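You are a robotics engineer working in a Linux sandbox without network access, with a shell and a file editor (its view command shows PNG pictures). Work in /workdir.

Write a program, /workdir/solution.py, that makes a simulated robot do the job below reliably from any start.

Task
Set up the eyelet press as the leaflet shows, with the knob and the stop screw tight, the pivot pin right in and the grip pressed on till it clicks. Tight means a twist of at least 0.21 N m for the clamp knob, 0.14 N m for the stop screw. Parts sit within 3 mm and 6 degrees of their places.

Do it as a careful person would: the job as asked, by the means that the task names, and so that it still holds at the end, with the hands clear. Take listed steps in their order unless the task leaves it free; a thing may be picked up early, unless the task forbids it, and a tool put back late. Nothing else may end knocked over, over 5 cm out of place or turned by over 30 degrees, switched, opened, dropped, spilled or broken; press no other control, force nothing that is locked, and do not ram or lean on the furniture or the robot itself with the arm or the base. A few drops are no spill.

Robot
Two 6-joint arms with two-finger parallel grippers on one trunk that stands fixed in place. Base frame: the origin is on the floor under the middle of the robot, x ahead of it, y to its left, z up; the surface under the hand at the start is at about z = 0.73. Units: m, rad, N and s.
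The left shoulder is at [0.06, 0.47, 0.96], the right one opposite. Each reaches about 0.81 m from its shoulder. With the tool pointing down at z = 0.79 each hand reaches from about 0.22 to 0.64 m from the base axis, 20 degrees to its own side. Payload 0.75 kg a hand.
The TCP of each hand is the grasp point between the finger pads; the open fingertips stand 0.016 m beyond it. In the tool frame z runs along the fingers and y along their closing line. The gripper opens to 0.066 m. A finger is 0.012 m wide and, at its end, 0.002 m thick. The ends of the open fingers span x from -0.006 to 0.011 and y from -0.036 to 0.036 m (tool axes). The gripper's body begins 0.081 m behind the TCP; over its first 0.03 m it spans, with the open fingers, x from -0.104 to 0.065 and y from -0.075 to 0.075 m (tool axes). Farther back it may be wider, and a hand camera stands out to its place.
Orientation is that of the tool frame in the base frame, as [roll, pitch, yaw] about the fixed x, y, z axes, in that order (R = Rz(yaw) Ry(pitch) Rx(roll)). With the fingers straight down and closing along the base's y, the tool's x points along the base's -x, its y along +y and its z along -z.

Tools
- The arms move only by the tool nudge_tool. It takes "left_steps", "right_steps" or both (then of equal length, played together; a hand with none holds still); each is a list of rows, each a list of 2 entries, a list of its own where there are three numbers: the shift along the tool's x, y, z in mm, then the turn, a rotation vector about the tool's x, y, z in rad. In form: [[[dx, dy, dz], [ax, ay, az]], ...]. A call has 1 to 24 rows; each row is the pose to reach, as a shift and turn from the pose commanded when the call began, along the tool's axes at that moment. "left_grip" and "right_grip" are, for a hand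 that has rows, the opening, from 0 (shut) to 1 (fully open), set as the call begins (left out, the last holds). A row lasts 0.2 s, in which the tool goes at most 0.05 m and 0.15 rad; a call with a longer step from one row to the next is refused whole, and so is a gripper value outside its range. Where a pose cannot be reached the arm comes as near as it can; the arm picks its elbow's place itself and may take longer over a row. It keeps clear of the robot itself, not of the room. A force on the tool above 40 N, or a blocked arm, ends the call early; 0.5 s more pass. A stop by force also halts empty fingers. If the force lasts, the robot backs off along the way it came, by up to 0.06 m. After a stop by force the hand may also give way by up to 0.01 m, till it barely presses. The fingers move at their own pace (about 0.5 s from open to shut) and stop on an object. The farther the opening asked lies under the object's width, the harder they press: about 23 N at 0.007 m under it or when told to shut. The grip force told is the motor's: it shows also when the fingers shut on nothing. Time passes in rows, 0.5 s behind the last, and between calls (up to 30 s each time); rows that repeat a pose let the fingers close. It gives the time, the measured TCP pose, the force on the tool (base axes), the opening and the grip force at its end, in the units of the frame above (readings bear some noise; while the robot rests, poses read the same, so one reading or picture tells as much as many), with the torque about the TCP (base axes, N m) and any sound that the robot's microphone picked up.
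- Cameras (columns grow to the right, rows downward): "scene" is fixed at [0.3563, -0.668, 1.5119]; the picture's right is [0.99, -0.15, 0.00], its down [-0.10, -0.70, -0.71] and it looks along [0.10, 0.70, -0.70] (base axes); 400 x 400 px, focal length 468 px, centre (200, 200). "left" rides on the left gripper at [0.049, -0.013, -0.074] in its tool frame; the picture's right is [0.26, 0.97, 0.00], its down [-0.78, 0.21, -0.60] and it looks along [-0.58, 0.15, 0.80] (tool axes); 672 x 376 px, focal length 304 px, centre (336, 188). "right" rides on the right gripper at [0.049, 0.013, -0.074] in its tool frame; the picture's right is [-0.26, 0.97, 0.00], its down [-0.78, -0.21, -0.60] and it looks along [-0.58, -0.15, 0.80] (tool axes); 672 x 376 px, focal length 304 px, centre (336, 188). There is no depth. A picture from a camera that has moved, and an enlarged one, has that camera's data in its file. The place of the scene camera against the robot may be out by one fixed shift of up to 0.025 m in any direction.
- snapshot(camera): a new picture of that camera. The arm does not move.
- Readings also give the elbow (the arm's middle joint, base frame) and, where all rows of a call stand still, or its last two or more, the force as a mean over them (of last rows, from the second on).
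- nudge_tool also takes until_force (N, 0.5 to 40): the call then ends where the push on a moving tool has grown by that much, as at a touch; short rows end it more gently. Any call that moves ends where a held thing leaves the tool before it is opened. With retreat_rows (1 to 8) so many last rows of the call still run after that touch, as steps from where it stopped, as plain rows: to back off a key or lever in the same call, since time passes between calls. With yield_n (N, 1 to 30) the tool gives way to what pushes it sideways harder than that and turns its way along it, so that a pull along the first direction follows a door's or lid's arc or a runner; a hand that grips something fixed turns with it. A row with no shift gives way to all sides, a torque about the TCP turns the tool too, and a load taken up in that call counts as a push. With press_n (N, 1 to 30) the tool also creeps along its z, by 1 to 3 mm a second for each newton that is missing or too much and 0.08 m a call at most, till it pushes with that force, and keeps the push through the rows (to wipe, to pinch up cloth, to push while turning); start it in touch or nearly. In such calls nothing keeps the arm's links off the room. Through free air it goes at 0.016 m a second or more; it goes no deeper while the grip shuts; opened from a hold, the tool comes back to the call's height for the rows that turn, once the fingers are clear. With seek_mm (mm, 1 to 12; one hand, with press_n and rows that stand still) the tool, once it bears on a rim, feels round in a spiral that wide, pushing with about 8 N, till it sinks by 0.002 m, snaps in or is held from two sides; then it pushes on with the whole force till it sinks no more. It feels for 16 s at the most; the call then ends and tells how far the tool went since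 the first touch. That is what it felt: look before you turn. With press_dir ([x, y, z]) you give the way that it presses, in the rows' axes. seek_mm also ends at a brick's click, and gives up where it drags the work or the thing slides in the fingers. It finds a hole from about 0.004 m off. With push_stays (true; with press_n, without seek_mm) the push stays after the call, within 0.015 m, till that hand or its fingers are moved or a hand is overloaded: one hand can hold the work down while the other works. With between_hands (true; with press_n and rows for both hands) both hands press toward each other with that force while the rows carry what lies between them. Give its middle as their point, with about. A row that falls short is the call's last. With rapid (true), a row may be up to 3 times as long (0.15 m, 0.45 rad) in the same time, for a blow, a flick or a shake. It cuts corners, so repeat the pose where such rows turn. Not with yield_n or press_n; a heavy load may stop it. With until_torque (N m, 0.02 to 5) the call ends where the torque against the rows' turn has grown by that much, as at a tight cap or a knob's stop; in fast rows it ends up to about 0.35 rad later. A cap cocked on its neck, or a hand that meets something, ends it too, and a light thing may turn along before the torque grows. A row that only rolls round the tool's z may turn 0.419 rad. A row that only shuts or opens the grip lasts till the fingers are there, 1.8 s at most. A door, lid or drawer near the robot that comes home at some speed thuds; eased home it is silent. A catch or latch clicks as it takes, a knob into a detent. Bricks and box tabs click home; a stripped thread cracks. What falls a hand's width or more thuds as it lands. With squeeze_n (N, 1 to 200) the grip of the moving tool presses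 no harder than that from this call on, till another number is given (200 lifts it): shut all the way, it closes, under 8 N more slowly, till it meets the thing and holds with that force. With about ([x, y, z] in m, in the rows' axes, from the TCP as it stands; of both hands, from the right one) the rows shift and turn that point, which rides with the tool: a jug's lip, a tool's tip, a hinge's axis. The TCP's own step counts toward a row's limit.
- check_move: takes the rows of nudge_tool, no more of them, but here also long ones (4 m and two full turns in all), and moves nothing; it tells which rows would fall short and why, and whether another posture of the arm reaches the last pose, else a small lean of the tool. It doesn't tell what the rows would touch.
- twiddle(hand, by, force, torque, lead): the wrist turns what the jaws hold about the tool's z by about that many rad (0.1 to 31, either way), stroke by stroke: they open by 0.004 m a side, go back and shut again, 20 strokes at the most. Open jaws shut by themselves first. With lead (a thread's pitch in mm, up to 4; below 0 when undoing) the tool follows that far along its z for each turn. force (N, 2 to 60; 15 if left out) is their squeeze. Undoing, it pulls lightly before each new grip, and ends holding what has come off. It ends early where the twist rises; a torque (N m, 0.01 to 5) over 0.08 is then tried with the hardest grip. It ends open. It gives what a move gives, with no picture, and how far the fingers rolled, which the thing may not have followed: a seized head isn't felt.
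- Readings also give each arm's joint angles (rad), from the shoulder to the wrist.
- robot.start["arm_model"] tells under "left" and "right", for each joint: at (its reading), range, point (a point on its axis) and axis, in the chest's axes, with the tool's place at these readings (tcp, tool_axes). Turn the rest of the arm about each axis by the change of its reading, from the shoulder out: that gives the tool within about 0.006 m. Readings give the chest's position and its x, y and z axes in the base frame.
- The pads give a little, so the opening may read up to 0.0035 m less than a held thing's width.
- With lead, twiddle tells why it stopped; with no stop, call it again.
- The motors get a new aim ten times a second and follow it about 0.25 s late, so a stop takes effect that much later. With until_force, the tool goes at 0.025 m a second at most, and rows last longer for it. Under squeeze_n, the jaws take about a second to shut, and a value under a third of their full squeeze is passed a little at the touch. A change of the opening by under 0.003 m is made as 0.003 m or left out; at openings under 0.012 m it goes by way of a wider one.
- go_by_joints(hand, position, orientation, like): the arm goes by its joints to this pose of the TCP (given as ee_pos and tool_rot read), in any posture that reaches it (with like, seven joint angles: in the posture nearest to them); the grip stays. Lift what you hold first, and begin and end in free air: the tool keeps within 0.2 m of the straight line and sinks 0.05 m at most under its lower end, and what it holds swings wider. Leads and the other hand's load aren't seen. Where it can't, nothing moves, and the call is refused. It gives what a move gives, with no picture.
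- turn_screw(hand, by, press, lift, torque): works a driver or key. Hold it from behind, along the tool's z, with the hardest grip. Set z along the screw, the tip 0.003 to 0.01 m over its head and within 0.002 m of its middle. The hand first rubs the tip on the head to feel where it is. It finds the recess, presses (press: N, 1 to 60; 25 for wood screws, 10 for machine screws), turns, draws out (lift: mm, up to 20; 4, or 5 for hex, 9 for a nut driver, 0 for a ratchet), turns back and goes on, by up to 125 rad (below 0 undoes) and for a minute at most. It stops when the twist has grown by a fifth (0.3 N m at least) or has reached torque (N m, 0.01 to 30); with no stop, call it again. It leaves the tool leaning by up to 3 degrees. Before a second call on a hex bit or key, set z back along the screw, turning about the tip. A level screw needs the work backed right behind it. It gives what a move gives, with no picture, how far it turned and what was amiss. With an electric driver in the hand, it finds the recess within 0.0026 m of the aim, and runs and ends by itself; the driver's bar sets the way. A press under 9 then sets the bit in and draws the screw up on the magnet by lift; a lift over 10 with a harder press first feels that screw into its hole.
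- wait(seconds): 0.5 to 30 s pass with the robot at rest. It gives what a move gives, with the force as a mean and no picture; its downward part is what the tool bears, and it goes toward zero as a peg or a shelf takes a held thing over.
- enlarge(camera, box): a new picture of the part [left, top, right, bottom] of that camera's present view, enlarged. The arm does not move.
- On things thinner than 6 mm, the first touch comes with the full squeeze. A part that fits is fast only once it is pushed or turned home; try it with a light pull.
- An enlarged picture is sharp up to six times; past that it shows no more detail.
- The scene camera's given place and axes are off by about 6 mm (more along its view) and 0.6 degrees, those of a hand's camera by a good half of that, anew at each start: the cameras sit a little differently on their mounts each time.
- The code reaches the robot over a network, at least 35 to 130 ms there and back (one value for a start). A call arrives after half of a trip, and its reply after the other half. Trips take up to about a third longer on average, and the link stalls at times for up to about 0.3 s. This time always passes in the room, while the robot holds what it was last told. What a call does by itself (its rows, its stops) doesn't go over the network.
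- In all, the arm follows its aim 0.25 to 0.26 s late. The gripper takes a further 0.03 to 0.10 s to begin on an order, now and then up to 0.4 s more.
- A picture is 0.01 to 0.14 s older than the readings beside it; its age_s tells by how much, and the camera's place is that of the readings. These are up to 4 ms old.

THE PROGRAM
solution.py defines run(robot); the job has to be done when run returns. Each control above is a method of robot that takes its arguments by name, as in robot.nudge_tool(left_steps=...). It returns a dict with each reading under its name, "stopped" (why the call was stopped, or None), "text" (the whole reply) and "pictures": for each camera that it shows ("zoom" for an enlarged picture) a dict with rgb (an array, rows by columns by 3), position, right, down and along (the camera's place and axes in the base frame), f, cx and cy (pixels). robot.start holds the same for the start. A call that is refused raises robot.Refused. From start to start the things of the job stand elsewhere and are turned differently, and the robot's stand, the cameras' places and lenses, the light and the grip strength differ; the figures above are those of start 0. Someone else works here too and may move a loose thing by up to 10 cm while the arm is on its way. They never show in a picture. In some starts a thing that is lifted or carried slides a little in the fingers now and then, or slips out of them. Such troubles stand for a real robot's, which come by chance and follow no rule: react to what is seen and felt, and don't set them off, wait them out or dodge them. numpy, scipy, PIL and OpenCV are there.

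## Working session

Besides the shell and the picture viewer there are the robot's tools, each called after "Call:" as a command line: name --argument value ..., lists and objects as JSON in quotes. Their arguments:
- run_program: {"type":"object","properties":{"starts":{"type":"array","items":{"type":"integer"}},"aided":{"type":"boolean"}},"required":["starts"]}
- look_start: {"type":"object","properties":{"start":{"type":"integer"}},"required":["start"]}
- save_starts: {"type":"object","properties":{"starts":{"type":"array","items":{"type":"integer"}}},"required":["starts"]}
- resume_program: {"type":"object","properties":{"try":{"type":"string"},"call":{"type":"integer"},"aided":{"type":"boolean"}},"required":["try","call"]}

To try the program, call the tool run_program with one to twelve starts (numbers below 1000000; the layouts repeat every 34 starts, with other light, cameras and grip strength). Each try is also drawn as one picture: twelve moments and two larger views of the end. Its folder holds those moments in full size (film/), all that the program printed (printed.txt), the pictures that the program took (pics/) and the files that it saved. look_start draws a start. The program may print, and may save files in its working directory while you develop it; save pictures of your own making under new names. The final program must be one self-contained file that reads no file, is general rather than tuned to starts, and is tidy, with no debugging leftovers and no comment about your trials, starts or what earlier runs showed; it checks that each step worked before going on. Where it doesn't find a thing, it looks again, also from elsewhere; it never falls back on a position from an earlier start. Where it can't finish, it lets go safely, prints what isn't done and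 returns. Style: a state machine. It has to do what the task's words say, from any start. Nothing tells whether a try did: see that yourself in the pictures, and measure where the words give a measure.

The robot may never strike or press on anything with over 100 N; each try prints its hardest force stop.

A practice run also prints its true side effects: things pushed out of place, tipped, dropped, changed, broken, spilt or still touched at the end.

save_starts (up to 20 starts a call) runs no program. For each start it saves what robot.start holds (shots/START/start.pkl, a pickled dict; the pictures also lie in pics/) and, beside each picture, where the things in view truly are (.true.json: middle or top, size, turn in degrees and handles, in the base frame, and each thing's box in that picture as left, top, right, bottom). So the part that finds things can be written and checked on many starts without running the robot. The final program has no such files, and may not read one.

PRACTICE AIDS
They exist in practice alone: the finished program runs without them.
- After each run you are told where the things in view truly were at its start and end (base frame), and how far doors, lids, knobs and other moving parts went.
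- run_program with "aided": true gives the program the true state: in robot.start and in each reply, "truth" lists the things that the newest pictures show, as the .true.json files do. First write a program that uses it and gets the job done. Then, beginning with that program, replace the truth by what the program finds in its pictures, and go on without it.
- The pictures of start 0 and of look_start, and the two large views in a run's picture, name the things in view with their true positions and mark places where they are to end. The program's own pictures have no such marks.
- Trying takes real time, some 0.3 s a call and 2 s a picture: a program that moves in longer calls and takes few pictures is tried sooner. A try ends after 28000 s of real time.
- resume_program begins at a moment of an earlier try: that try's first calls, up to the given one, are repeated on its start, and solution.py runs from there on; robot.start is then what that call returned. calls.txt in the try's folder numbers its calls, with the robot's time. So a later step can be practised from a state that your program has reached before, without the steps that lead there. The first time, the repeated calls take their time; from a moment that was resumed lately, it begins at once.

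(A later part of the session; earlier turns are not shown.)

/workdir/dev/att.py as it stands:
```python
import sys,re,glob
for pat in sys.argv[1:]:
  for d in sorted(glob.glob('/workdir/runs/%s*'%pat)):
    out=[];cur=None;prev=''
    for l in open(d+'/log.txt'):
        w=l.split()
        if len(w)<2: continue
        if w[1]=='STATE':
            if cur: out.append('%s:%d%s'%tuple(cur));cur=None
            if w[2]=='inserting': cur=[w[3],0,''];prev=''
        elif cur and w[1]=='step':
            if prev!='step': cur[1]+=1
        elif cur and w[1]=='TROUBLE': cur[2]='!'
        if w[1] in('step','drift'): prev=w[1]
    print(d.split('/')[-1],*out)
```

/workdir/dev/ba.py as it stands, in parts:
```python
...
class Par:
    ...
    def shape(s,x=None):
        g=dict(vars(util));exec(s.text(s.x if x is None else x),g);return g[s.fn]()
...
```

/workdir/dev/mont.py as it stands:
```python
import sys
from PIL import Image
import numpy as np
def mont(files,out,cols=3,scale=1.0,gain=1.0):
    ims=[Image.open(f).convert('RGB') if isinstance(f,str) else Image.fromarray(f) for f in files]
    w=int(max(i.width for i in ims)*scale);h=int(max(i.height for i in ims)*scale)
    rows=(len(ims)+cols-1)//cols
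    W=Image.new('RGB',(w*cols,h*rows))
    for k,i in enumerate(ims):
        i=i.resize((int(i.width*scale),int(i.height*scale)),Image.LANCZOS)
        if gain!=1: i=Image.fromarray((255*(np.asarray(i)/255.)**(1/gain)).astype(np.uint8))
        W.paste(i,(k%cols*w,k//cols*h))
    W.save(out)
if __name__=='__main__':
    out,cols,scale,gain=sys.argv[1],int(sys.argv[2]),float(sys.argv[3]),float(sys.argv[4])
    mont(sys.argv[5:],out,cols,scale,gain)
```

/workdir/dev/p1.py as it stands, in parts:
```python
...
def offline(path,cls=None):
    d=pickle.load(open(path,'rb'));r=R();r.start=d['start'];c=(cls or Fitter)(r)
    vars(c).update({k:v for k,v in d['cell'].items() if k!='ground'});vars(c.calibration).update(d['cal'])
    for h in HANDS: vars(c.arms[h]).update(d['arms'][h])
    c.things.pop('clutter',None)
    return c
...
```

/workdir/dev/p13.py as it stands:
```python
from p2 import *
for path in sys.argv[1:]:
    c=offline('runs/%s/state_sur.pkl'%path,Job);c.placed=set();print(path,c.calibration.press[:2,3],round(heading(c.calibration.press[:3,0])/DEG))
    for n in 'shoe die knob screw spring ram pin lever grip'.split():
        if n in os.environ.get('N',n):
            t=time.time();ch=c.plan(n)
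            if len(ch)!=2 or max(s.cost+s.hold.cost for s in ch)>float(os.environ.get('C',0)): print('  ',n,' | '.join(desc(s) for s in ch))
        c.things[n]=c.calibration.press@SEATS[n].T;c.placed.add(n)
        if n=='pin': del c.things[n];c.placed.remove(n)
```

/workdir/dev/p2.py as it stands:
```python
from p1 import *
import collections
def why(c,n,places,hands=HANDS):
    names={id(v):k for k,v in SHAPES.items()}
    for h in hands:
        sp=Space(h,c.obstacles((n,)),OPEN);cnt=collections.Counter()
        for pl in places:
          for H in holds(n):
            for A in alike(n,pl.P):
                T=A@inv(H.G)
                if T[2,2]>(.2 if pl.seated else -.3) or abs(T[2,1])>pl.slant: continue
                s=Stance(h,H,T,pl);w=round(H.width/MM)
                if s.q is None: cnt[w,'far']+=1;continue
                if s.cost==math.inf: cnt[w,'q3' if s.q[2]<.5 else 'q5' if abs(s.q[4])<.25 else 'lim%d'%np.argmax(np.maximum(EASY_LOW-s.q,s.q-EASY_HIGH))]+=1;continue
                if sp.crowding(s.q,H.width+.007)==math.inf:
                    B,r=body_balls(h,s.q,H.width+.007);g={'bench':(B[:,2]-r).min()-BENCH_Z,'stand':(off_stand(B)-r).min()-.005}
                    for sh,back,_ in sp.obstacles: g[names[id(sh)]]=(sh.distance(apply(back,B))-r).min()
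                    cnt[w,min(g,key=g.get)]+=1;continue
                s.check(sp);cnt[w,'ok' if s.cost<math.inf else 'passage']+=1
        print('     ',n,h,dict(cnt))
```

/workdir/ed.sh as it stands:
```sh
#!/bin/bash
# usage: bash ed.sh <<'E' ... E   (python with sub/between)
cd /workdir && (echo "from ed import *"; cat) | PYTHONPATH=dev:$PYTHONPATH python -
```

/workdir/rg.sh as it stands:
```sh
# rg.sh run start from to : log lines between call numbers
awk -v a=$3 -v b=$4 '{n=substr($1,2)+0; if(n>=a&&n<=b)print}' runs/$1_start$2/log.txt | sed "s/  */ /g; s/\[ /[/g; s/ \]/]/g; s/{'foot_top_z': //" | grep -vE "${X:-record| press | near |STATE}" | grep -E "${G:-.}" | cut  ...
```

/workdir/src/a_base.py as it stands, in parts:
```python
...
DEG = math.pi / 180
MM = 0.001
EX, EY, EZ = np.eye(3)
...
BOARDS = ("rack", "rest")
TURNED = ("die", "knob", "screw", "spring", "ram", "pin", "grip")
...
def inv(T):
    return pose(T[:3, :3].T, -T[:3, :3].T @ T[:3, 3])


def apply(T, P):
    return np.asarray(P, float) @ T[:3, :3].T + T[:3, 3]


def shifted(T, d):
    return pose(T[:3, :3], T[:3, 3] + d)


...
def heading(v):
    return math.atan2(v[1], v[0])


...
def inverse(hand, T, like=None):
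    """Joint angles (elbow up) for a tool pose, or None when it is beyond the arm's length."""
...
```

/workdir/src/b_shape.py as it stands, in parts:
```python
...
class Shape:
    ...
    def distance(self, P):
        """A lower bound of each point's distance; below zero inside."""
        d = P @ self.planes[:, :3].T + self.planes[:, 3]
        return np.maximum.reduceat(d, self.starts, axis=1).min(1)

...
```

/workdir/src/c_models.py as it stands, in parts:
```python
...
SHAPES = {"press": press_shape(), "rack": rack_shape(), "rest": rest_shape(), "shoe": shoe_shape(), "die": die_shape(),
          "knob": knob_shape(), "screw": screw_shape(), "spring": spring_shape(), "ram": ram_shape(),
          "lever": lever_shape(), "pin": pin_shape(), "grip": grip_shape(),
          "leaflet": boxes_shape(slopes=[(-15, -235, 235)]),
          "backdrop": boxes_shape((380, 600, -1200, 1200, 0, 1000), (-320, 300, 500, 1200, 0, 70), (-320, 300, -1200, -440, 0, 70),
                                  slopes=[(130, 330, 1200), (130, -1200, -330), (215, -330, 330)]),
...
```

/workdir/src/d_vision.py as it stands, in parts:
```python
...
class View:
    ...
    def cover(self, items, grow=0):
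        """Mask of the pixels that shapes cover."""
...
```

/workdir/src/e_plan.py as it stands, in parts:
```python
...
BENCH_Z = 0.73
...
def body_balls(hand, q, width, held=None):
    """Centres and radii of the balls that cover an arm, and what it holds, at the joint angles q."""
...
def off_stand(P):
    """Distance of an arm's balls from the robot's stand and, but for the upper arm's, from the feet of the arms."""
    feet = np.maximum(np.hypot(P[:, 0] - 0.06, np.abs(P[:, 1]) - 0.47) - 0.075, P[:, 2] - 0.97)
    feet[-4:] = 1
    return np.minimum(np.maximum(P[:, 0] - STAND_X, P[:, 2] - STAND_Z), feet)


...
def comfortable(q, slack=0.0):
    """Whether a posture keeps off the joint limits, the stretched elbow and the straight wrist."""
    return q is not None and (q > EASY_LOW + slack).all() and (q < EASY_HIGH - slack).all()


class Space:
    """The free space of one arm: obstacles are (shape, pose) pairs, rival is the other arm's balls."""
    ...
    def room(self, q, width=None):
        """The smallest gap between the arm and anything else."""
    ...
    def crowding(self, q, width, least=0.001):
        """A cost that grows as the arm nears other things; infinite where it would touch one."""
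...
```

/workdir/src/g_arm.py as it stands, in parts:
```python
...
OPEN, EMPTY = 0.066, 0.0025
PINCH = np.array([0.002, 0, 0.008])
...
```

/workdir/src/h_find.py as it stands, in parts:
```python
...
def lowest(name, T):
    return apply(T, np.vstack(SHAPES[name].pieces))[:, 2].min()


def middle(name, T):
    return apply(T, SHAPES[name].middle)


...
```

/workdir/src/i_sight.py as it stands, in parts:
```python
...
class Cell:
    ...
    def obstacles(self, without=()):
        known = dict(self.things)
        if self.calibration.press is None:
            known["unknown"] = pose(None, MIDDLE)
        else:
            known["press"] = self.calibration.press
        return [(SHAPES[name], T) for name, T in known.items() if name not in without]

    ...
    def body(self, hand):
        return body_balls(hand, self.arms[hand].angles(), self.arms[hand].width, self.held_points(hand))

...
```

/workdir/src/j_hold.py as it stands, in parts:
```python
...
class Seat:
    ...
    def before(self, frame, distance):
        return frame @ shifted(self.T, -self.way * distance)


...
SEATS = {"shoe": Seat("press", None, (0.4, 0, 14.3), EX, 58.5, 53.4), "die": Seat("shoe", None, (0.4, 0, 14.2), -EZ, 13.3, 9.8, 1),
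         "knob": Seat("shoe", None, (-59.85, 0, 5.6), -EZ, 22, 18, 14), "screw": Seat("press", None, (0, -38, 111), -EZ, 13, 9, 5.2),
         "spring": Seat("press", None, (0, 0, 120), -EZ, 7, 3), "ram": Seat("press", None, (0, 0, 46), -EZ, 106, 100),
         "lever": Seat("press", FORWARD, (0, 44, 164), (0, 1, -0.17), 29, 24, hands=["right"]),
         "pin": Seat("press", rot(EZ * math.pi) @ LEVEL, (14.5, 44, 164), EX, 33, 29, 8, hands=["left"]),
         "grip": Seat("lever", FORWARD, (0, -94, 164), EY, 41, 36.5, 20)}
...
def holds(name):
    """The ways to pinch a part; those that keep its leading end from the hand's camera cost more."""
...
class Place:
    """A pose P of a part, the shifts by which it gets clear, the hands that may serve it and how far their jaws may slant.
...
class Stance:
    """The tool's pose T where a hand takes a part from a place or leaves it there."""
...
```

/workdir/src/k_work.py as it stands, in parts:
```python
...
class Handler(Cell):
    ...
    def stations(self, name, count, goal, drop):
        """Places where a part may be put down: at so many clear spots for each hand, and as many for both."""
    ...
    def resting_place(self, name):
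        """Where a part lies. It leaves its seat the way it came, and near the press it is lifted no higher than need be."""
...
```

```bash
cd /workdir && cat src/g_arm.py; python dev/att.py 033 035 037 038; cat dev/p1.py
```

```text
# -------------------------------------------------------------------- arms

OPEN, EMPTY = 0.066, 0.0025
PINCH = np.array([0.002, 0, 0.008])
PARKED = np.array([-0.5, -0.5, 2.0, 0.0, 1.6, 0.0])
# A joint rests off its command by: a constant, a share of its load, its friction, and friction that grows with the load.
LAG = np.array([[0, 0, 4, 0], [4, 2.6, 11, 1.4], [0, 2.2, 4, 1.8], [0, 8, 4.5, 3], [0, 6, 6, 2], [0, 0, 5, 0]]) * MM
LAG_SPREAD = np.array([[1, 0, 1, 0], [3, 0.7, 3, 0.4], [4, 1.5, 3, 0.8], [1, 3, 1, 2], [1, 4, 1, 2], [1, 1, 1, 1]]) * MM
STIFFNESS = np.array([90, 135, 200, 40, 80, 14])
LAG_NOISE = np.array([1.3, 1.7, 2.2, 3.5, 3.0, 3.5]) * MM


class Trouble(Exception):
    """A step did not go as planned."""


def joint_load(hand, q):
    """Torque of the arm's own weight about each joint."""
    P, axes, T = joint_frames(hand, q)
    torque = np.zeros(6)
    for last, mass, centre in ((2, 0.8, 0.3 * P[1] + 0.7 * P[2]), (3, 0.75, (P[2] + P[4]) / 2),
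                               (5, 0.12, P[4] + 0.045 * T[:3, 2]), (6, 0.7, apply(T, (-0.012, 0, -0.11)))):
        torque[:last] += 9.81 * mass * np.cross(centre - P[:last], axes[:last])[:, 2]
    return torque


def lag_terms(hand, q, way):
    load = joint_load(hand, q)
    return np.c_[np.ones(6), load, -way, -way * np.abs(load)]


class Arm:
    """One arm. It is told true joint angles and leads its soft joints by as much as they lag."""

    def __init__(self, robot, hand, calibration):
        self.robot, self.hand, self.calibration = robot, hand, calibration
        self.lag, self.doubt = LAG.copy(), np.array([np.diag(s ** 2) for s in LAG_SPREAD])
        self.way, self.command, self.opening, self.told, self.heard = np.zeros(6), None, OPEN, OPEN, ""
        self.q = np.delete(robot.start[hand + "_joint angles"], 2)
        self.read(robot.start)
        self.aim = self.q

    def read(self, reply):
        self.reply, self.width = reply, round(float(reply[self.hand + "_grip_width"]), 4)
        R = Rotation.from_euler("xyz", reply[self.hand + "_tool_rot"]).as_matrix()
        self.q = np.delete(reply[self.hand + "_joint angles"], 2)
        self.read_pose(pose(R, reply[self.hand + "_ee_pos"]))
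        self.heard += " ".join(line for line in reply.get("text", "").splitlines() if line.startswith("heard"))

    def clicked(self):
        return "snap" in self.heard or "click" in self.heard

    def read_pose(self, T):
        q = inverse(self.hand, T, self.q)
        if q is not None and np.abs(q - self.q).max() < 0.2:
            self.q = q

    def angles(self):
        return self.calibration.true_angles(self.hand, self.q)

    def tool(self):
        return forward(self.hand, self.angles())

    def camera(self):
        return self.tool() @ self.calibration.mount[self.hand]

    def jump(self, command):
        """Sets the motors' command outright."""
        T = forward(self.hand, command)
        self.read(self.robot.go_by_joints(hand=self.hand, position=T[:3, 3].tolist(), like=np.insert(command, 2, 0).tolist(),
                                          orientation=Rotation.from_matrix(T[:3, :3]).as_euler("xyz").tolist()))
        self.command, self.aim, self.way = command, self.q, np.zeros(6)

    def relax(self):
        """Commands the arm to where it is, so that it presses on nothing."""
        self.jump(self.q - (lag_terms(self.hand, self.q, np.zeros(6)) * self.lag).sum(1))

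    def send(self, commands, **options):
        """Plays motor commands as rows, once the fingers have moved; tells why they were cut short, if they were."""
        if self.command is None:
            self.relax()
        poses, last = [self.command] * int(self.opening != self.told), self.command
        self.told = self.opening
        for command in commands:
            d, w = gap(forward(self.hand, last), forward(self.hand, command))
            n = int(max(norm(d) / 0.045, norm(w) / 0.135)) + 1
            poses += list(np.linspace(last, command, n + 1)[1:])
            last = command
        for first in range(0, len(poses), 24):
            back, batch = inv(forward(self.hand, self.command)), poses[first:first + 24]
            steps = [back @ forward(self.hand, q) for q in batch]
            rows = [[(T[:3, 3] / MM).tolist(), rotvec(T[:3, :3]).tolist()] for T in steps]
            self.read(self.robot.nudge_tool(**{self.hand + "_steps": rows, self.hand + "_grip": self.opening / OPEN}, **options))
            self.command = batch[-1]
            reason = self.reply["stopped"]
            if reason:
                self.relax()
                return reason
        return None

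    def follow(self, path, pace=0.035, free=True, push=(0, 0, 0), **options):
        """Goes through true postures, so far a row; a free move, one that touches nothing, teaches the lag."""
        start = self.q if free else self.aim
        commands, last = [], start
        for posture in path:
            posture = self.calibration.motor_angles(self.hand, posture)
            n = int(norm((posture - last) * LEVERS) / pace) + 1
            for k, q in enumerate(np.linspace(last, posture, n + 1)[1:]):
                way = np.clip(self.way + (posture - last) / n / LAG_NOISE, -1, 1)
                if np.abs(way - self.way)[:3].max() > 1 and norm(posture - last) / n > 0.006:
                    here = q - (posture - last) / n
                    commands.append(here - (lag_terms(self.hand, here, 0.8 * way) * self.lag).sum(1))
                self.way = way
                commands.append(q - (lag_terms(self.hand, q, way) * self.lag).sum(1))
            last = posture
        points, axes, T = joint_frames(self.hand, last)
        commands = list(commands + np.dot(push, twists(points, axes, apply(T, PINCH))[:3]) / STIFFNESS)
        end, self.aim = commands.pop(), last
        before = commands[-1] if commands else end if self.command is None else self.command
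        reason = self.send(commands + [before + (end - before) * s for s in (0.6, 0.88, 1, 1)], **options)
        if free and reason:
            raise Trouble("the " + self.hand + " arm was stopped: " + str(reason))
        if free:
            self.learn(norm(last - start))
        return reason

    def learn(self, travel):
        terms = lag_terms(self.hand, self.q, self.way)
        for j in range(6):
            self.doubt[j, 0, 0] += (LAG_SPREAD[j, 0] * (0.35 + min(travel, 1))) ** 2
            gain = self.doubt[j] @ terms[j] / (terms[j] @ self.doubt[j] @ terms[j] + LAG_NOISE[j] ** 2)
            self.lag[j] += gain * np.clip(self.q[j] - self.aim[j], -0.015, 0.015)
            self.doubt[j] -= np.outer(gain, terms[j] @ self.doubt[j])
        self.lag = np.clip(self.lag, LAG - 5 * LAG_SPREAD, LAG + 5 * LAG_SPREAD)

    def postures(self, poses, start=None):
        """True joint angles along straight lines through the poses."""
        q = self.calibration.true_angles(self.hand, self.aim) if start is None else start
        path, last = [], forward(self.hand, q)
        for T in poses:
            d, w = gap(last, T)
            n = int(max(norm(d) / 0.015, norm(w) / 0.1)) + 1
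            for i in range(1, n + 1):
                ahead = inverse(self.hand, blend(last, T, i / n), q)
                if ahead is None or np.abs(ahead - q).max() > 0.9 or not comfortable(ahead, -0.08):
                    raise Trouble("the " + self.hand + " arm cannot follow a line")
                path.append(q := ahead)
            last = T
        return path

    def line(self, *poses, pace=0.008, free=True, **options):
        return self.follow(self.postures(poses, self.angles() if free else None), pace, free, **options)

    def settle(self, T, point=(0, 0, 0.008), limit=0.0006, tries=5):
        """Repeats a move until a point of the tool is within limit (one, or one for each base axis) of its place."""
        for _ in range(tries):
            if norm((apply(T, point) - apply(self.tool(), point)) / limit) < 1 and norm(gap(T, self.tool())[1]) < DEG:
                return
            self.line(T)

    def grip(self, opening, squeeze=200):
        if self.command is None:
            self.relax()
        self.opening = min(opening, OPEN)
        self.send([self.command], squeeze_n=squeeze)
033_start11 shoe:1 die:0! die:1 knob:2 screw:1 spring:1 ram:2 lever:2 pin:4 grip:1
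033_start17 shoe:1 die:0!
033_start2 shoe:1 die:4 knob:10! knob:10! knob:10! knob:10! knob:10! knob:10! knob:10! knob:10! knob:10! knob:10!
033_start8 shoe:0! shoe:0! shoe:1 die:7 knob:10! knob:10! knob:10! knob:10! knob:10! knob:10! knob:9
035_start17 shoe:1 die:1 knob:1 screw:1 spring:1 ram:1 lever:1 pin:2 grip:1
035_start2 shoe:1 die:1 knob:1
035_start8 shoe:1 die:0!
035_start9 shoe:1 die:1 knob:1 die:1 screw:1 spring:1 ram:1 lever:1 pin:1 grip:1
037_start2 shoe:1 die:4 knob:1 screw:1 spring:1 ram:1
037_start4 shoe:1 die:1 knob:1 screw:1 spring:1 ram:1 lever:2 pin:1 grip:1
037_start6 shoe:1 die:1
037_start8 shoe:1 die:1 knob:1 screw:0!
038_start0 shoe:1 die:10! die:2 knob:1 screw:2 spring:1 ram:2 lever:2 pin:10! lever:5 pin:10! lever:2 pin:1 grip:1
038_start1 shoe:1 die:3 knob:1 screw:1 spring:1 ram:1 lever:4 pin:10! lever:4 pin:1 grip:1
038_start10 shoe:1 die:1 knob:1 screw:10! screw:2 spring:1 ram:1 lever:1 pin:8 grip:1
038_start13
038_start2 shoe:1 die:1 knob:1
038_start3 shoe:4 die:1 knob:1 screw:1 spring:1 ram:1 lever:10! lever:10! lever:10! lever:1 pin:2 grip:1
038_start4 shoe:1 die:1 knob:2 screw:1 spring:1 ram:1 lever:1 pin:2 grip:1
038_start5
from util import *
def note(*a): pass
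class R: pass
def offline(path,cls=None):
    d=pickle.load(open(path,'rb'));r=R();r.start=d['start'];c=(cls or Fitter)(r)
    vars(c).update({k:v for k,v in d['cell'].items() if k!='ground'});vars(c.calibration).update(d['cal'])
    for h in HANDS: vars(c.arms[h]).update(d['arms'][h])
    c.things.pop('clutter',None)
    return c
def desc(s):
    return '%s c%.1f+%.1f t%.0f w%.0f'%(s.hand[0],s.cost,s.hold.cost,math.acos(min(1,-s.T[2,2]))/DEG,s.hold.width/MM)
if __name__=='__main__':
  for path in sys.argv[1:]:
    c=offline(path+'/state_sur.pkl');print(path[-12:],c.calibration.press[:2,3],round(heading(c.calibration.press[:3,0])/DEG))
    for n in 'shoe die knob screw spring ram pin lever grip'.split():
        t=time.time();ch=c.plan(n)
        if len(ch)!=2 or max(s.cost+s.hold.cost for s in ch)>float(os.environ.get('C',0)): print('  ',n,'%.0fs'%(time.time()-t),' | '.join(desc(s) for s in ch))
        c.things[n]=c.calibration.press@SEATS[n].T;c.fitted.append(n)
```

```bash
cd /workdir && for s in 5 13; do echo == $s; G="PLAN|TROUBLE|MOVED|gripped|inspect" bash rg.sh 038 $s 0 3000 | head -24; done; N="shoe" python dev/p13.py 038_start5 038_start13
```

```text
== 5
[76] PLAN lever r c1.6+5.4 t20 | r c2.8+5.4 t20
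[85] gripped lever 12 22.8
[87] inspect lever 0.805 310 [0.58 -0.45 1.87] [-0.04 -1.41 -0.08] 12
[90] inspect lever 0.79 289 [0.55 0.14 1.84] [-0.06 -0.67 -0.17] 12
[94] MOVED lever by [0. 0. -5.] tilt 92 90 since 93
[97] PLAN shoe 
[97] TROUBLE there is no way to handle the shoe 
[97] PLAN shoe 
[97] TROUBLE there is no way to handle the shoe 
[97] PLAN shoe 
[97] TROUBLE there is no way to handle the shoe 
[97] PLAN shoe 
[97] TROUBLE there is no way to handle the shoe 
[97] PLAN shoe 
[97] TROUBLE there is no way to handle the shoe 
[97] PLAN shoe 
[97] TROUBLE there is no way to handle the shoe 
[97] PLAN shoe 
[97] TROUBLE there is no way to handle the shoe 
[97] PLAN shoe 
[97] TROUBLE there is no way to handle the shoe 
[97] PLAN shoe 
[97] TROUBLE there is no way to handle the shoe 
[97] PLAN shoe 
== 13
[73] PLAN shoe l c3.8+1.3 t20 | l c1.9+1.3 t20 | l c2.5+1.5 t40 | l c2.0+1.5 t40
[81] gripped shoe 29.7 27.5
[83] inspect shoe 0.794 344 [0.32 0.1 0.35] [-0.15 -0.23 -0.05] 29.7
[83] PLAN shoe l c1.8+0.0 t20 | l c2.5+1.5 t40 | l c2.0+1.5 t40
[86] inspect shoe 0.859 341 [-0.45 0.15 2.04] [0.26 3.53 0.09] 29.7
[92] PLAN shoe l c3.3+2.2 t8 | l c2.3+2.2 t10 | l c2.2+1.5 t40 | l c2.0+1.5 t40
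[99] gripped shoe 29.7 28.2
[101] inspect shoe 0.806 246 [0.07 0.26 0.79] [0.04 -1.28 0.] 29.7
[101] PLAN shoe l c1.8+0.0 t11 | l c2.5+1.5 t40 | l c2.0+1.5 t40
[103] inspect shoe 0.829 246 [0.11 0.03 -0.46] [0.11 0.61 0.02] 29.7
[109] PLAN shoe 
[109] TROUBLE there is no way to handle the shoe 
[109] PLAN shoe 
[109] TROUBLE there is no way to handle the shoe 
[109] PLAN shoe 
[109] TROUBLE there is no way to handle the shoe 
[109] PLAN shoe 
[109] TROUBLE there is no way to handle the shoe 
[109] PLAN shoe 
[109] TROUBLE there is no way to handle the shoe 
[109] PLAN shoe 
[109] TROUBLE there is no way to handle the shoe 
[109] PLAN shoe 
[109] TROUBLE there is no way to handle the shoe 
038_start5 [0.54 0.02] 33
   shoe 
038_start13 [0.5  0.11] 5
   shoe l c3.8+1.3 t20 w30 | l c1.9+1.3 t20 w30 | l c2.5+1.5 t40 w30 | l c2.0+1.5 t40 w30
```

```bash
cd /workdir && cat > dev/p18.py <<'E'
from p2 import *
for r in sys.argv[1:]:
    c=offline('runs/%s/state_end.pkl'%r,Job)
    P=c.calibration.press
    print(r,P[:3,3],heading(P[:3,0])/DEG)
    for n,T in c.things.items():
        if n in SEATS or n in BOARDS: print('  ',n,np.round(middle(n,T)/MM),np.round(apply(inv(P),middle(n,T))/MM),round(heading(T[:3,0])/DEG),np.round(T[:3,2],2))
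    why(c,'shoe',[c.resting_place('shoe')])
    seat=SEATS['shoe'];out=P[:3,:3]@seat.way*(-seat.entry)
    why(c,'shoe',[Place(seat.before(P,0),[out,out+EZ*.02],slant=2,seated=True)])
    for k in (1,4):
        st=c.stations('shoe',k,False,0);print(len(st),{tuple(np.round(middle('shoe',p.P)[:2],2)) for p in st})
E
python dev/p18.py 038_start5 038_start13; ls runs/038_start13 runs/038_start13/film
```

```text
038_start5 [0.54 0.02 0.73] 32.87208685732307
   rest [ 504. -126.  742.] [-110. -108.   12.] -28 [-0. -0.  1.]
   pin [ 436. -127.  755.] [-168.  -72.   25.] -96 [-0.48 -0.88 -0.  ]
   grip [ 530. -174.  759.] [-115. -162.   29.] -96 [ 0.88 -0.48 -0.  ]
   rack [346. 236. 751.] [-47. 281.  21.] -56 [-0. -0.  1.]
   ram [382. 294. 797.] [ 15. 311.  67.] -56 [-0. -0.  1.]
   die [244. 147. 742.] [-181.  262.   12.] 0 [-0. -0.  1.]
   screw [313. 239. 753.] [-73. 302.  23.] -110 [ 0.94 -0.34 -0.  ]
   knob [446. 173. 744.] [  3. 175.  13.] -173 [ 0.13 -0.99 -0.  ]
   shoe [323.  22. 735.] [-182.  115.    5.] 176 [0. 0. 1.]
   spring [533. 280. 743.] [134. 217.  13.] 95 [ 0. -0.  1.]
   lever [320.  92. 738.] [-147.  175.    8.] -134 [ 1.   -0.    0.01]
      shoe left {(30, 'stand'): 38, (30, 'far'): 31, (30, 'q3'): 3, (30, 'ok'): 45, (30, 'lim1'): 3}
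      shoe right {(30, 'stand'): 38, (30, 'far'): 39, (30, 'q3'): 5, (30, 'ok'): 36, (30, 'lim1'): 2}
      shoe left {(30, 'far'): 120}
      shoe right {(30, 'far'): 69, (30, 'bench'): 11, (30, 'passage'): 17, (30, 'press'): 18, (30, 'q3'): 2, (30, 'lim1'): 2, (30, 'rest'): 1}
18 {(np.float64(0.32), np.float64(-0.02)), (np.float64(0.28), np.float64(0.02)), (np.float64(0.37), np.float64(0.01))}
34 {(np.float64(0.33), np.float64(0.05)), (np.float64(0.4), np.float64(-0.04)), (np.float64(0.28), np.float64(0.02)), (np.float64(0.52), np.float64(0.2)), (np.float64(0.49), np.float64(0.25)), (np.float64(0.32), np.float64(-0.02)), (np.float64(0.37), np.float64(0.01))}
038_start13 [0.5  0.11 0.73] 5.441266195524391
   rest [ 437. -113.  742.] [ -80. -218.   12.] -86 [0. 0. 1.]
   lever [ 477. -106.  762.] [ -40. -214.   32.] 84 [ 0.07 -1.    0.  ]
   pin [400. -56. 755.] [-112. -157.   25.] 84 [-1.   -0.07  0.  ]
   grip [ 411. -160.  759.] [-111. -262.   29.] 84 [ 0.07 -1.    0.  ]
   rack [429. 425. 751.] [-37. 319.  21.] -94 [0. 0. 1.]
   ram [493. 449. 797.] [ 29. 337.  67.] -94 [0. 0. 1.]
   die [340. 281. 742.] [-139.  184.   12.] 1 [-0.  0.  1.]
   screw [448. 306. 741.] [-29. 199.  11.] 12 [ 0.22 -0.98 -0.  ]
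   knob [481. 265. 744.] [  0. 155.  14.] -85 [-1.   -0.09  0.  ]
   spring [301. 146. 743.] [-191.   53.   13.] -12 [ 0. -0.  1.]
   shoe [371. 190. 732.] [-117.   91.    2.] -90 [-0.    0.04  1.  ]
      shoe left {(30, 'lim1'): 12, (30, 'bench'): 98, (30, 'rack'): 2, (30, 'lim5'): 5, (30, 'die'): 3}
      shoe right {(30, 'lim1'): 17, (30, 'far'): 100, (30, 'q3'): 3}
      shoe left {(30, 'far'): 37, (30, 'bench'): 12, (30, 'ok'): 17, (30, 'press'): 46, (30, 'q3'): 4, (30, 'passage'): 2, (30, 'lim1'): 2}
      shoe right {(30, 'far'): 110, (30, 'q3'): 7, (30, 'lim1'): 3}
24 {(np.float64(0.37), np.float64(0.19)), (np.float64(0.34), np.float64(0.06))}
38 {(np.float64(0.37), np.float64(0.19)), (np.float64(0.36), np.float64(0.12)), (np.float64(0.34), np.float64(0.06)), (np.float64(0.4), np.float64(0.24)), (np.float64(0.39), np.float64(0.03))}
runs/038_start13:
calls.txt
dbg
film
film.png
log.txt
pics
printed.txt
solution.py
state_end.pkl
state_sur.pkl

runs/038_start13/film:
00_0s.png
01_19s.png
02_32s.png
03_49s.png
04_74s.png
05_85s.png
06_109s.png
07_127s.png
08_151s.png
09_182s.png
10_205s.png
11_265s.png
```

```bash
cd /workdir && X=zzz G="record shoe" bash rg.sh 038 13 0 200; cat src/e_plan.py | sed -n 1,125p
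```

```text
[69] record shoe 0.814 [379.39 174.63 734.77] [0. 0. 1.] -0.433
[76] record shoe 0.724 [378.52 174.83 734.72] [-0. -0. 1.] 0.322
[78] record shoe 0.71 [378.3 174.84 734.7] [-0. -0. 1.] 0.38
[92] record shoe 0.765 [369.37 191.32 732.73] [-0. 0.04 1.] 3.95
[94] record shoe 0.771 [369.48 191.16 732.44] [-0. 0.04 1.] 4.37
[96] record shoe 0.768 [369.18 191.96 734.47] [0. 0. 1.] 2.59
[109] record shoe 0.781 [370.54 190.43 731.7] [-0. 0.04 1.] 5.09


# ---------------------------------------------------------------- planning

BENCH_Z = 0.73
STAND_X, STAND_Z = 0.18, 0.835
STAND = (boxes_shape((-200, STAND_X / MM, -600, 600, 0, STAND_Z / MM)), UPRIGHT)
EASY_LOW = np.array([-2.9, -1.6, 0.45, -2.93, 0.2, -2.9])
EASY_HIGH = np.array([2.9, 1.19, 2.95, 2.93, 2.08, 2.9])
LEVERS = np.array([0.5, 0.55, 0.45, 0.28, 0.3, 0.28])
CAMERA = {"left": pose(rot(np.array([-31.15, -23.99, 72.43]) * DEG), (0.0478, -0.0132, -0.0745)),
          "right": pose(rot(np.array([-25.67, -33.39, 100.78]) * DEG), (0.0483, 0.0124, -0.0753))}


@lru_cache(maxsize=64)
def hand_balls(hand, width_mm):
    """Rows (x, y, z, radius) in the tool's axes that cover the gripper."""
    balls = []
    for z in (16.5, 13, 9, 4, -2, -9, -17, -27, -38, -50, -62, -75):
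        back, front = np.interp(z, (-75, -51, 16.5), (-24, -27, -3.3)), np.interp(z, (-75, -50, -38, 16.5), (22, 27, 18, 7))
        inner, outer = 0.09 * (16.5 - z), np.interp(z, (-60, -41, -26, 16.5), (27.5, 25.5, 20, 1.6))
        for x in np.linspace(back, front, 3 if z > -5 else 5):
            balls += [(x, side * (width_mm / 2 + y), z, np.clip((2 - z) / 11, 0, 3.5)) for y in (inner, outer) for side in (1, -1)]
    balls += [(x * (19 if abs(y) < 50 else 9), y, -94, 15) for x in (-1, 1) for y in range(-63, 64, 18)]
    balls += [(-10, 0, z, 33) for z in (-122, -145, -170)] + [(0, 0, -198, 36), (-48, 0, -127, 17)]
    balls += [(x, y, z, 13) for x, z in ((-98, -108), (-103, -119), (-86, -115), (-73, -126)) for y in (-12, 0, 12)]
    balls += [(53, 14 * SIDE[hand], -83, 14), (36, 12 * SIDE[hand], -90, 9), (-31, 0, -96, 12)]
    return np.array(balls) * MM


def body_balls(hand, q, width, held=None):
    """Centres and radii of the balls that cover an arm, and what it holds, at the joint angles q."""
    points, _, T = joint_frames(hand, q)
    balls = hand_balls(hand, round(width / MM))
    if held is not None:
        balls = np.vstack([balls, np.c_[held, np.zeros(len(held))]])
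    limbs = np.vstack([np.linspace(points[2], points[4], 9)[1:], np.linspace(points[1], points[2], 6)[2:]])
    return np.vstack([apply(T, balls[:, :3]), limbs]), np.r_[balls[:, 3], np.full(len(limbs), 0.04)]


def off_stand(P):
    """Distance of an arm's balls from the robot's stand and, but for the upper arm's, from the feet of the arms."""
    feet = np.maximum(np.hypot(P[:, 0] - 0.06, np.abs(P[:, 1]) - 0.47) - 0.075, P[:, 2] - 0.97)
    feet[-4:] = 1
    return np.minimum(np.maximum(P[:, 0] - STAND_X, P[:, 2] - STAND_Z), feet)


def strain(q, slack=0.0):
    """A cost that grows as a posture nears the ends of the arm's range."""
    if not comfortable(q, slack):
        return math.inf
    excess = np.maximum([q[1] - 1, 0.95 - q[2], q[2] - 2.6, 0.6 - q[4], q[4] - 1.8, abs(q[3]) - 2.2, abs(q[5]) - 2.5], 0)
    return 8 * excess @ excess + 0.3 * q[3] ** 2 + 0.05 * q[5] ** 2


def comfortable(q, slack=0.0):
    """Whether a posture keeps off the joint limits, the stretched elbow and the straight wrist."""
    return q is not None and (q > EASY_LOW + slack).all() and (q < EASY_HIGH - slack).all()


class Space:
    """The free space of one arm: obstacles are (shape, pose) pairs, rival is the other arm's balls."""

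    def __init__(self, hand, obstacles, width, held=None, rival=None):
        self.hand, self.width, self.held, self.rival = hand, width, held, rival
        self.obstacles = [(shape, inv(T), apply(T, shape.middle)) for shape, T in obstacles]

    def room(self, q, width=None):
        """The smallest gap between the arm and anything else."""
        P, r = body_balls(self.hand, q, self.width if width is None else width, self.held)
        least = min((P[:, 2] - r).min() - BENCH_Z, (off_stand(P) - r).min(), 0.06)
        for shape, back, middle in self.obstacles:
            near = np.linalg.norm(P - middle, axis=1) - r < shape.radius + max(least, 0)
            if near.any():
                least = min(least, (shape.distance(apply(back, P[near])) - r[near]).min())
        if self.rival is not None:
            least = min(least, (cdist(P, self.rival[0]) - r[:, None] - self.rival[1]).min() - 0.008)
        return least

    def crowding(self, q, width, least=0.001):
        """A cost that grows as the arm nears other things; infinite where it would touch one."""
        P, r = body_balls(self.hand, q, width)
        gaps = [P[:, 2] - r - BENCH_Z, off_stand(P) - r - 0.005]
        if min(g.min() for g in gaps) < least:
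            return math.inf
        for shape, back, middle in self.obstacles:
            near = np.linalg.norm(P - middle, axis=1) - r < shape.radius + 0.012
            if near.any():
                gaps.append(np.ones(len(P)))
                gaps[-1][near] = shape.distance(apply(back, P[near])) - r[near]
        if self.rival is not None:
            gaps.append((cdist(P, self.rival[0]) - self.rival[1]).min(1) - r - 0.008)
        gaps = np.array(gaps)
        gaps = np.r_[gaps[:, r < 0.005].min(1), gaps[:, r >= 0.005].min(1) / 2]
        return np.exp(-gaps / 0.0025).sum() * 4 if gaps.min() > least else math.inf

    def passable(self, a, b, margin):
        n = int(np.abs((b - a) * [0.6, 0.6, 0.5, 0.2, 0.25, 0.12]).sum() / 0.015) + 2
        order = sorted(range(1, n), key=lambda i: -(i & -i))
        return all(self.room(a + (b - a) * i / n) > margin for i in order)

    def raised(self, q, height):
        """A posture above q, drawn toward the shoulder as far as the arm's length demands."""
        T = forward(self.hand, q)
        inward = unit((SHOULDER[self.hand] - T[:3, 3]) * [1, 1, 0])
        for draw in (0, 0.04, 0.08, 0.15):
            above = inverse(self.hand, shifted(T, EZ * height + inward * draw))
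            if comfortable(above) and np.abs(above - q).max() < 1.5:
                return above
        return q - [0, 2 * height, 0, 0, 0, 0]

    def escape(self, q, margin):
        """Postures that lead from q by short steps to where there is more room."""
        path = [q]
        while len(path) < 8 and (room := self.room(path[-1])) < 1.3 * margin:
            T, options = forward(self.hand, path[-1]), []
            for d in itertools.product((-1, 0, 1), (-1, 0, 1), (1, 0)):
                step, beyond = (inverse(self.hand, shifted(T, unit(d) * length)) for length in (0.01, 0.03))
                if comfortable(step) and comfortable(beyond) and np.abs(step - path[-1]).max() < 0.3:
                    gain = self.room(step) - room
                    options.append((min(gain, 10 * gain) + (self.room(beyond) - room) / 2, step))
            gain, step = max(options, key=lambda option: option[0], default=(0, q))
            if gain < 0.001:
                break
            path.append(step)
```

View /workdir/runs/038_start5/film/00_0s.png

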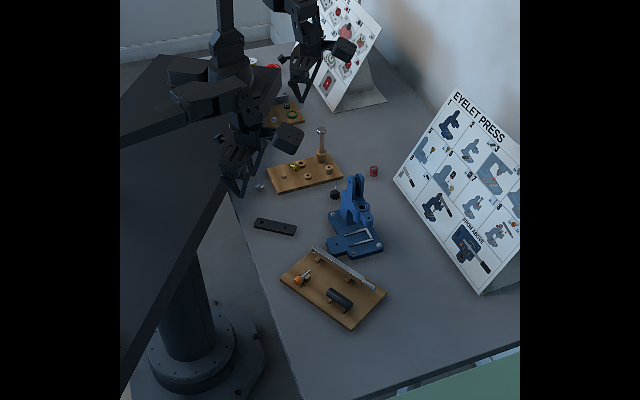

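```bash
cd /workdir && ls runs/038_start13/dbg | tail -22 | tr '\n' ' '; rm -f pics/m*.png; python dev/mont.py pics/m1.png 2 0.9 1 runs/038_start13/dbg/0092*sharp* runs/038_start13/dbg/0094*sharp* runs/038_start13/dbg/0096*sharp* runs/038_start13/dbg/0109*sharp*; X=zzz G=" press |mount" bash rg.sh 038 13 0 200
```

```text
0059_016_die_try.jpg 0060_017_die_try.jpg 0061_018_knob_try.jpg 0062_019_knob_try.jpg 0063_020_knob_try.jpg 0063_021_screw_try.jpg 0063_022_spring_try.jpg 0065_023_die_conf.jpg 0067_024_screw_conf.jpg 0069_025_shoe_conf.jpg 0071_026_knob_conf.jpg 0073_027_spring_conf.jpg 0076_028_sharp_shoe.jpg 0078_029_sharp_shoe.jpg 0083_030_held_shoe.jpg 0086_031_held_shoe.jpg 0092_032_sharp_shoe.jpg 0094_033_sharp_shoe.jpg 0096_034_sharp_shoe.jpg 0101_035_held_shoe.jpg 0103_036_held_shoe.jpg 0109_037_sharp_shoe.jpg [6] mount left 0.778 [2.59 -1.92 -8.42]
[8] press left 0.698 582 [-3. -0.21 -2.61]
[11] press left 0.746 445 [-1.47 -1.58 -0.11]
[14] press left 0.765 568 [0.84 -0.09 -0.44]
[16] press left 0.735 502 [0.28 0.28 -0.92]
[19] press left 0.763 416 [-1.04 -0.07 -0.73]
[21] press left 0.702 566 [-0.4 -0.4 -0.02]
[23] press left 0.77 553 [-0.26 -0.25 0.2]
[23] mount left 0.77 [2.59 -1.92 -8.45]
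[28] mount right 0.81 [0.77 1.6 -6.79]
[30] press right 0.779 567 [-0.51 1.3 1.56]
[32] press right 0.785 523 [-1.68 -0.67 -0.88]
[35] press right 0.781 561 [0.22 -0.12 0.6]
[37] press right 0.767 523 [-0.29 -0.59 -0.1]
[39] press right 0.805 549 [0.08 0.09 -0.34]
[41] press right 0.753 556 [-0.28 0.37 0.1]
[43] press right 0.782 527 [-0.37 -0.2 0.4]
[43] mount right 0.793 [0.77 1.6 -6.85]
```

View /workdir/pics/m1.png

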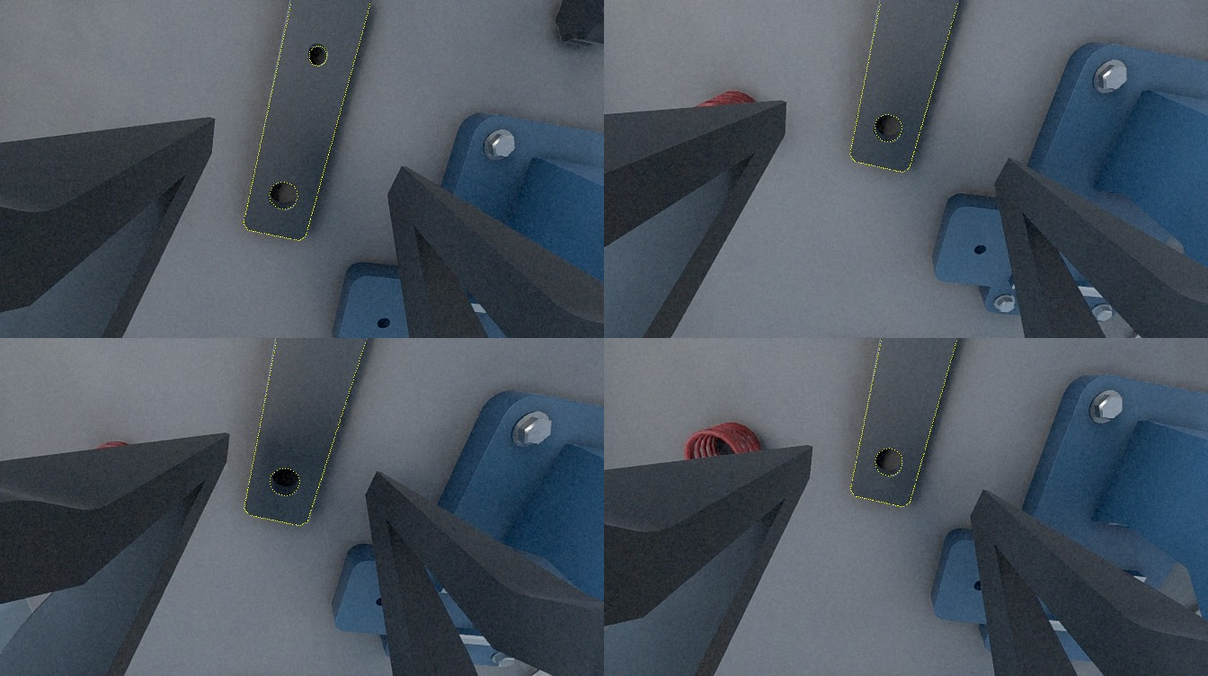

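```bash
cd /workdir && bash ed.sh <<'E'
sub('i_','''(8 * DEG if abs(axis[2]) > 0.7 and name in TURNED else 2 * DEG)''','''(8 * DEG if abs(axis[2]) > 0.7 and name != "lever" else 2 * DEG)''')
sub('i_','''        if abs(fall) < 0.002 + min(2 * math.sqrt(cover[2, 2]), 0.004) or name in BOARDS:
            T = shifted(T, cover[:3, 2] / (cover[2, 2] + 0.0002 ** 2) * fall)
''','''        if abs(fall) > 0.002 + min(2 * math.sqrt(cover[2, 2]), 0.004) and name not in BOARDS:
            fall = max(BENCH_Z - lowest(name, T), 0)
        T = shifted(T, cover[:3, 2] / (cover[2, 2] + 0.0002 ** 2) * fall)
''')
E
cat > dev/p18.py <<'E'
from p2 import *
names={id(v):k for k,v in SHAPES.items()}
c=offline('runs/038_start5/state_end.pkl',Job)
P=c.calibration.press;n='shoe';h='right'
seat=SEATS['shoe'];out=P[:3,:3]@seat.way*(-seat.entry)
pl=Place(seat.before(P,0),[out,out+EZ*.02],slant=2,seated=True)
sp=Space(h,c.obstacles((n,)),OPEN)
def what(q,w):
    if q is None: return 'far'
    if not comfortable(q): return 'lim%s'%np.round(q,2)
    B,r=body_balls(h,q,w);g={'bench':(B[:,2]-r).min()-BENCH_Z,'stand':(off_stand(B)-r).min()-.005}
    for sh,back,_ in sp.obstacles: g[names[id(sh)]]=(sh.distance(apply(back,B))-r).min()
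    k=min(g,key=g.get);return '%s %.1f'%(k,g[k]/MM)
for H in holds(n):
    T=pl.P@inv(H.G);s=Stance(h,H,T,pl)
    if s.cost==math.inf or sp.crowding(s.q,H.width+.007)==math.inf: continue
    print(np.round(apply(inv(H.G),PINCH)/MM),np.round(inv(H.G)[:3,2],2),round(inv(H.G)[1,1]),'%.1f'%s.cost,[what(inverse(h,shifted(T,d)),H.width) for d in (0*out,out/2,out,out+EZ*.02)],what(inverse(h,shifted(T,-T[:3,2]*.06)),H.width+.012))
E
python dev/p18.py
```

```text
[-54.   0.  13.] [ 0.77 -0.   -0.64] -1 2.0 ['press 3.3', 'rest -0.1', 'rest 1.3', 'rest 13.4'] rest 31.9
[-53.   0.  13.] [ 0.64 -0.   -0.77] -1 1.1 ['press 3.3', 'rest 3.0', 'rest 1.2', 'rest 13.4'] rest 39.3
[-53.   0.  13.] [ 0.5  -0.   -0.87] -1 0.6 ['press 3.3', 'press 3.2', 'rest 1.2', 'rest 13.4'] press 42.6
[-52.   0.  13.] [ 0.34  0.   -0.94] 1 0.1 ['press 3.5', 'press 3.5', 'rest 0.8', 'rest 13.6'] press 36.8
[-52.   0.  13.] [ 0.5   0.   -0.87] 1 0.0 ['press 3.6', 'press 3.6', 'rest 0.9', 'rest 13.7'] press 42.0
[-53.   0.  13.] [ 0.64  0.   -0.77] 1 0.8 ['press 3.7', 'press 3.7', 'rest 1.0', 'rest 13.8'] rest 39.8
[-54.   0.  13.] [ 0.77  0.   -0.64] 1 2.1 ['press 3.8', 'rest 2.6', 'rest 1.8', 'rest 13.9'] rest 32.5
[-54.   0.  12.] [ 0.87  0.   -0.5 ] 1 2.7 ['press 3.9', 'rest -0.4', 'rest 2.5', 'rest 14.0'] rest 24.0
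[-64.   0.  13.] [ 0.77 -0.   -0.64] -1 2.0 ['press 3.3', 'rest -1.9', 'rest 5.8', 'rest 13.4'] rest 31.9
[-63.   0.  13.] [ 0.64 -0.   -0.77] -1 1.2 ['press 3.3', 'rest -0.4', 'rest 5.5', 'rest 13.4'] rest 39.3
[-63.   0.  13.] [ 0.5  -0.   -0.87] -1 0.5 ['press 3.2', 'rest -0.6', 'rest 5.3', 'rest 13.4'] rest 45.3
[-62.   0.  13.] [ 0.34 -0.   -0.94] -1 1.0 ['press 3.2', 'rest -0.5', 'rest 4.4', 'rest 13.3'] press 36.8
[-62.   0.  13.] [ 0.34  0.   -0.94] 1 0.0 ['press 3.5', 'rest 1.0', 'rest 4.5', 'rest 13.6'] press 41.7
[-62.   0.  13.] [ 0.5   0.   -0.87] 1 0.1 ['press 3.6', 'rest 0.8', 'rest 4.8', 'rest 13.7'] press 44.6
[-63.   0.  13.] [ 0.64  0.   -0.77] 1 1.0 ['press 3.7', 'rest 0.9', 'rest 5.1', 'rest 13.8'] rest 39.8
[-64.   0.  13.] [ 0.77  0.   -0.64] 1 2.2 ['press 3.8', 'rest 0.0', 'rest 5.5', 'rest 13.9'] rest 32.5
[-64.   0.  12.] [ 0.87  0.   -0.5 ] 1 2.9 ['press 3.9', 'rest -1.9', 'rest 5.9', 'rest 14.0'] rest 24.0
```

```bash
cd /workdir && bash ed.sh <<'E'
sub('e_','''    """The free space of one arm: obstacles are (shape, pose) pairs, rival is the other arm's balls."""

    def __init__(self, hand, obstacles, width, held=None, rival=None):
        self.hand, self.width, self.held, self.rival = hand, width, held, rival
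''','''    """The free space of one arm: obstacles are (shape, pose) pairs, which it may brush so deep, and rival is the other arm's balls."""

    def __init__(self, hand, obstacles, width, held=None, rival=None, brush=0.0):
        self.hand, self.width, self.held, self.rival, self.brush = hand, width, held, rival, brush
''')
sub('e_','''gaps[-1][near] = shape.distance(apply(back, P[near])) - r[near]''','''gaps[-1][near] = shape.distance(apply(back, P[near])) - r[near] + self.brush''')
sub('k_','''        return {hand: Space(hand, self.obstacles((name,) + without), OPEN, None, self.steadying and self.body(self.steadying))
''','''        rival = self.steadying and self.body(self.steadying)
        return {hand: Space(hand, self.obstacles((name,) + without), OPEN, None, rival, self.brush[name])
''')
sub('k_','''set(), np.zeros((0, 2)), {}, {}
''','''set(), np.zeros((0, 2)), {}, {}
        self.brush = collections.Counter()
''')
sub('k_','''        """Draws back the assumed backdrop where a part that lies close to it shows that there is more room."""
''','''        """Lets the fingers brush what is near a part; a part that lies close to the assumed backdrop shows that it is farther off."""
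        self.brush[name] = min(self.brush[name] + 0.0015, 0.006)
''')
E
grep -nE "MOVED|STATE|TROUBLE|centre|seated|TRUE" runs/038_start2/log.txt | sed "s/  */ /g; s/\[ /[/g" | awk -F'[][]' '$2>130' | grep -v "choosing\|fetching\|recover" | cut -d: -f2- | cut -c1-130 | head -50
```

```text
[149] STATE inserting shoe
[165] STATE releasing shoe
[169] STATE checking shoe
[173] seated shoe 0.832 655 [0.83 0.05 -1.1 ] [0.03 0.09 -0. ] 0.845
[173] TRUE shoe [-29.89 -3.44 18.7 ] yaw -79 tilt 0 
[183] STATE inserting die
[194] STATE releasing die
[197] STATE checking die
[201] seated shoe 0.899 335 [-0.62 -0.2 0.19] [0.08 0.08 -0. ] 0.853
[201] seated die 0.8 418 [0.2 0.2 0.56] [-0.28 0.14 0. ] 0.847
[201] TRUE die [3.22 -2.47 25.66] yaw -132.0 tilt 0 
[211] MOVED knob by [1.39 -3.33 -1. ] tilt 90 86 since 210
[220] MOVED knob by [-1.58 2.35 0. ] tilt 90 90 since 219
[232] STATE inserting knob
[244] centre 0.832 [0.39 -0.08 0. ] 12.9
[244] STATE releasing knob
[246] MOVED die by [-1.2 4.31 6. ] tilt 0 34 since 245
[246] MOVED knob by [0.38 1.96 -7. ] tilt 1 0 since 245
[247] STATE checking knob
[250] seated shoe 0.787 504 [-0.84 -0.08 -0.3 ] [-0.11 0.09 0. ] 0.82
[250] seated knob 0.698 483 [0.62 -0.25 6.44] [0.34 0.26 -0. ] 0.896
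[250] TRUE knob [-56.84 -2.9 30.52] yaw -169.0 tilt 0 
[250] STATE tightening knob
[358] STATE checking knob
[364] seated shoe 0.798 511 [-0.81 -0.1 -0.29] [-0.16 0.05 0. ] 0.791
[364] seated knob 0.779 427 [0.47 -0.16 0.67] [0.02 0.13 -0. ] 0.922
[364] TRUE knob [-56.84 -2.9 24.48] yaw 162.0 tilt 0 
[364] STATE checking die
[367] seated shoe 0.78 324 [-1.07 0.36 -0.15] [-0.22 0.02 0. ] 0.824
[367] seated die 0.351 460 [1.32 1.29 3.83] [-1.29 1.72 -0.01] 0.741
[373] seated shoe 0.883 245 [-1.54 -0.52 0.17] [0.12 0.04 -0. ] 0.898
[373] seated die 0.321 492 [-0.25 0.72 7.31] [-0.49 -0.35 -0. ] 0.888
[380] seated shoe 0.81 258 [-0.8 -0.01 -0.26] [-0.22 0.01 0. ] 0.784
[380] seated die 0.356 473 [0.79 0.9 4.64] [-2.37 -0.07 0. ] 0.83
[380] TRUE die [2.08 0.98 31.34] yaw -131.0 tilt 34 
[380] TROUBLE the die is not in its seat 
[380] STATE searching die
[399] TROUBLE there is no way to handle the die 
[399] TROUBLE there is no way to handle the die 
[399] TROUBLE there is no way to handle the die 
[399] TROUBLE there is no way to handle the die 
[399] TROUBLE there is no way to handle the die 
[399] TROUBLE there is no way to handle the die 
[399] TROUBLE there is no way to handle the die 
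[399] TROUBLE there is no way to handle the die 
[399] TROUBLE there is no way to handle the die 
[399] TROUBLE there is no way to handle the die 
[399] TROUBLE there is no way to handle the die 
[399] TROUBLE there is no way to handle the die 
[399] TROUBLE there is no way to handle the die 
```

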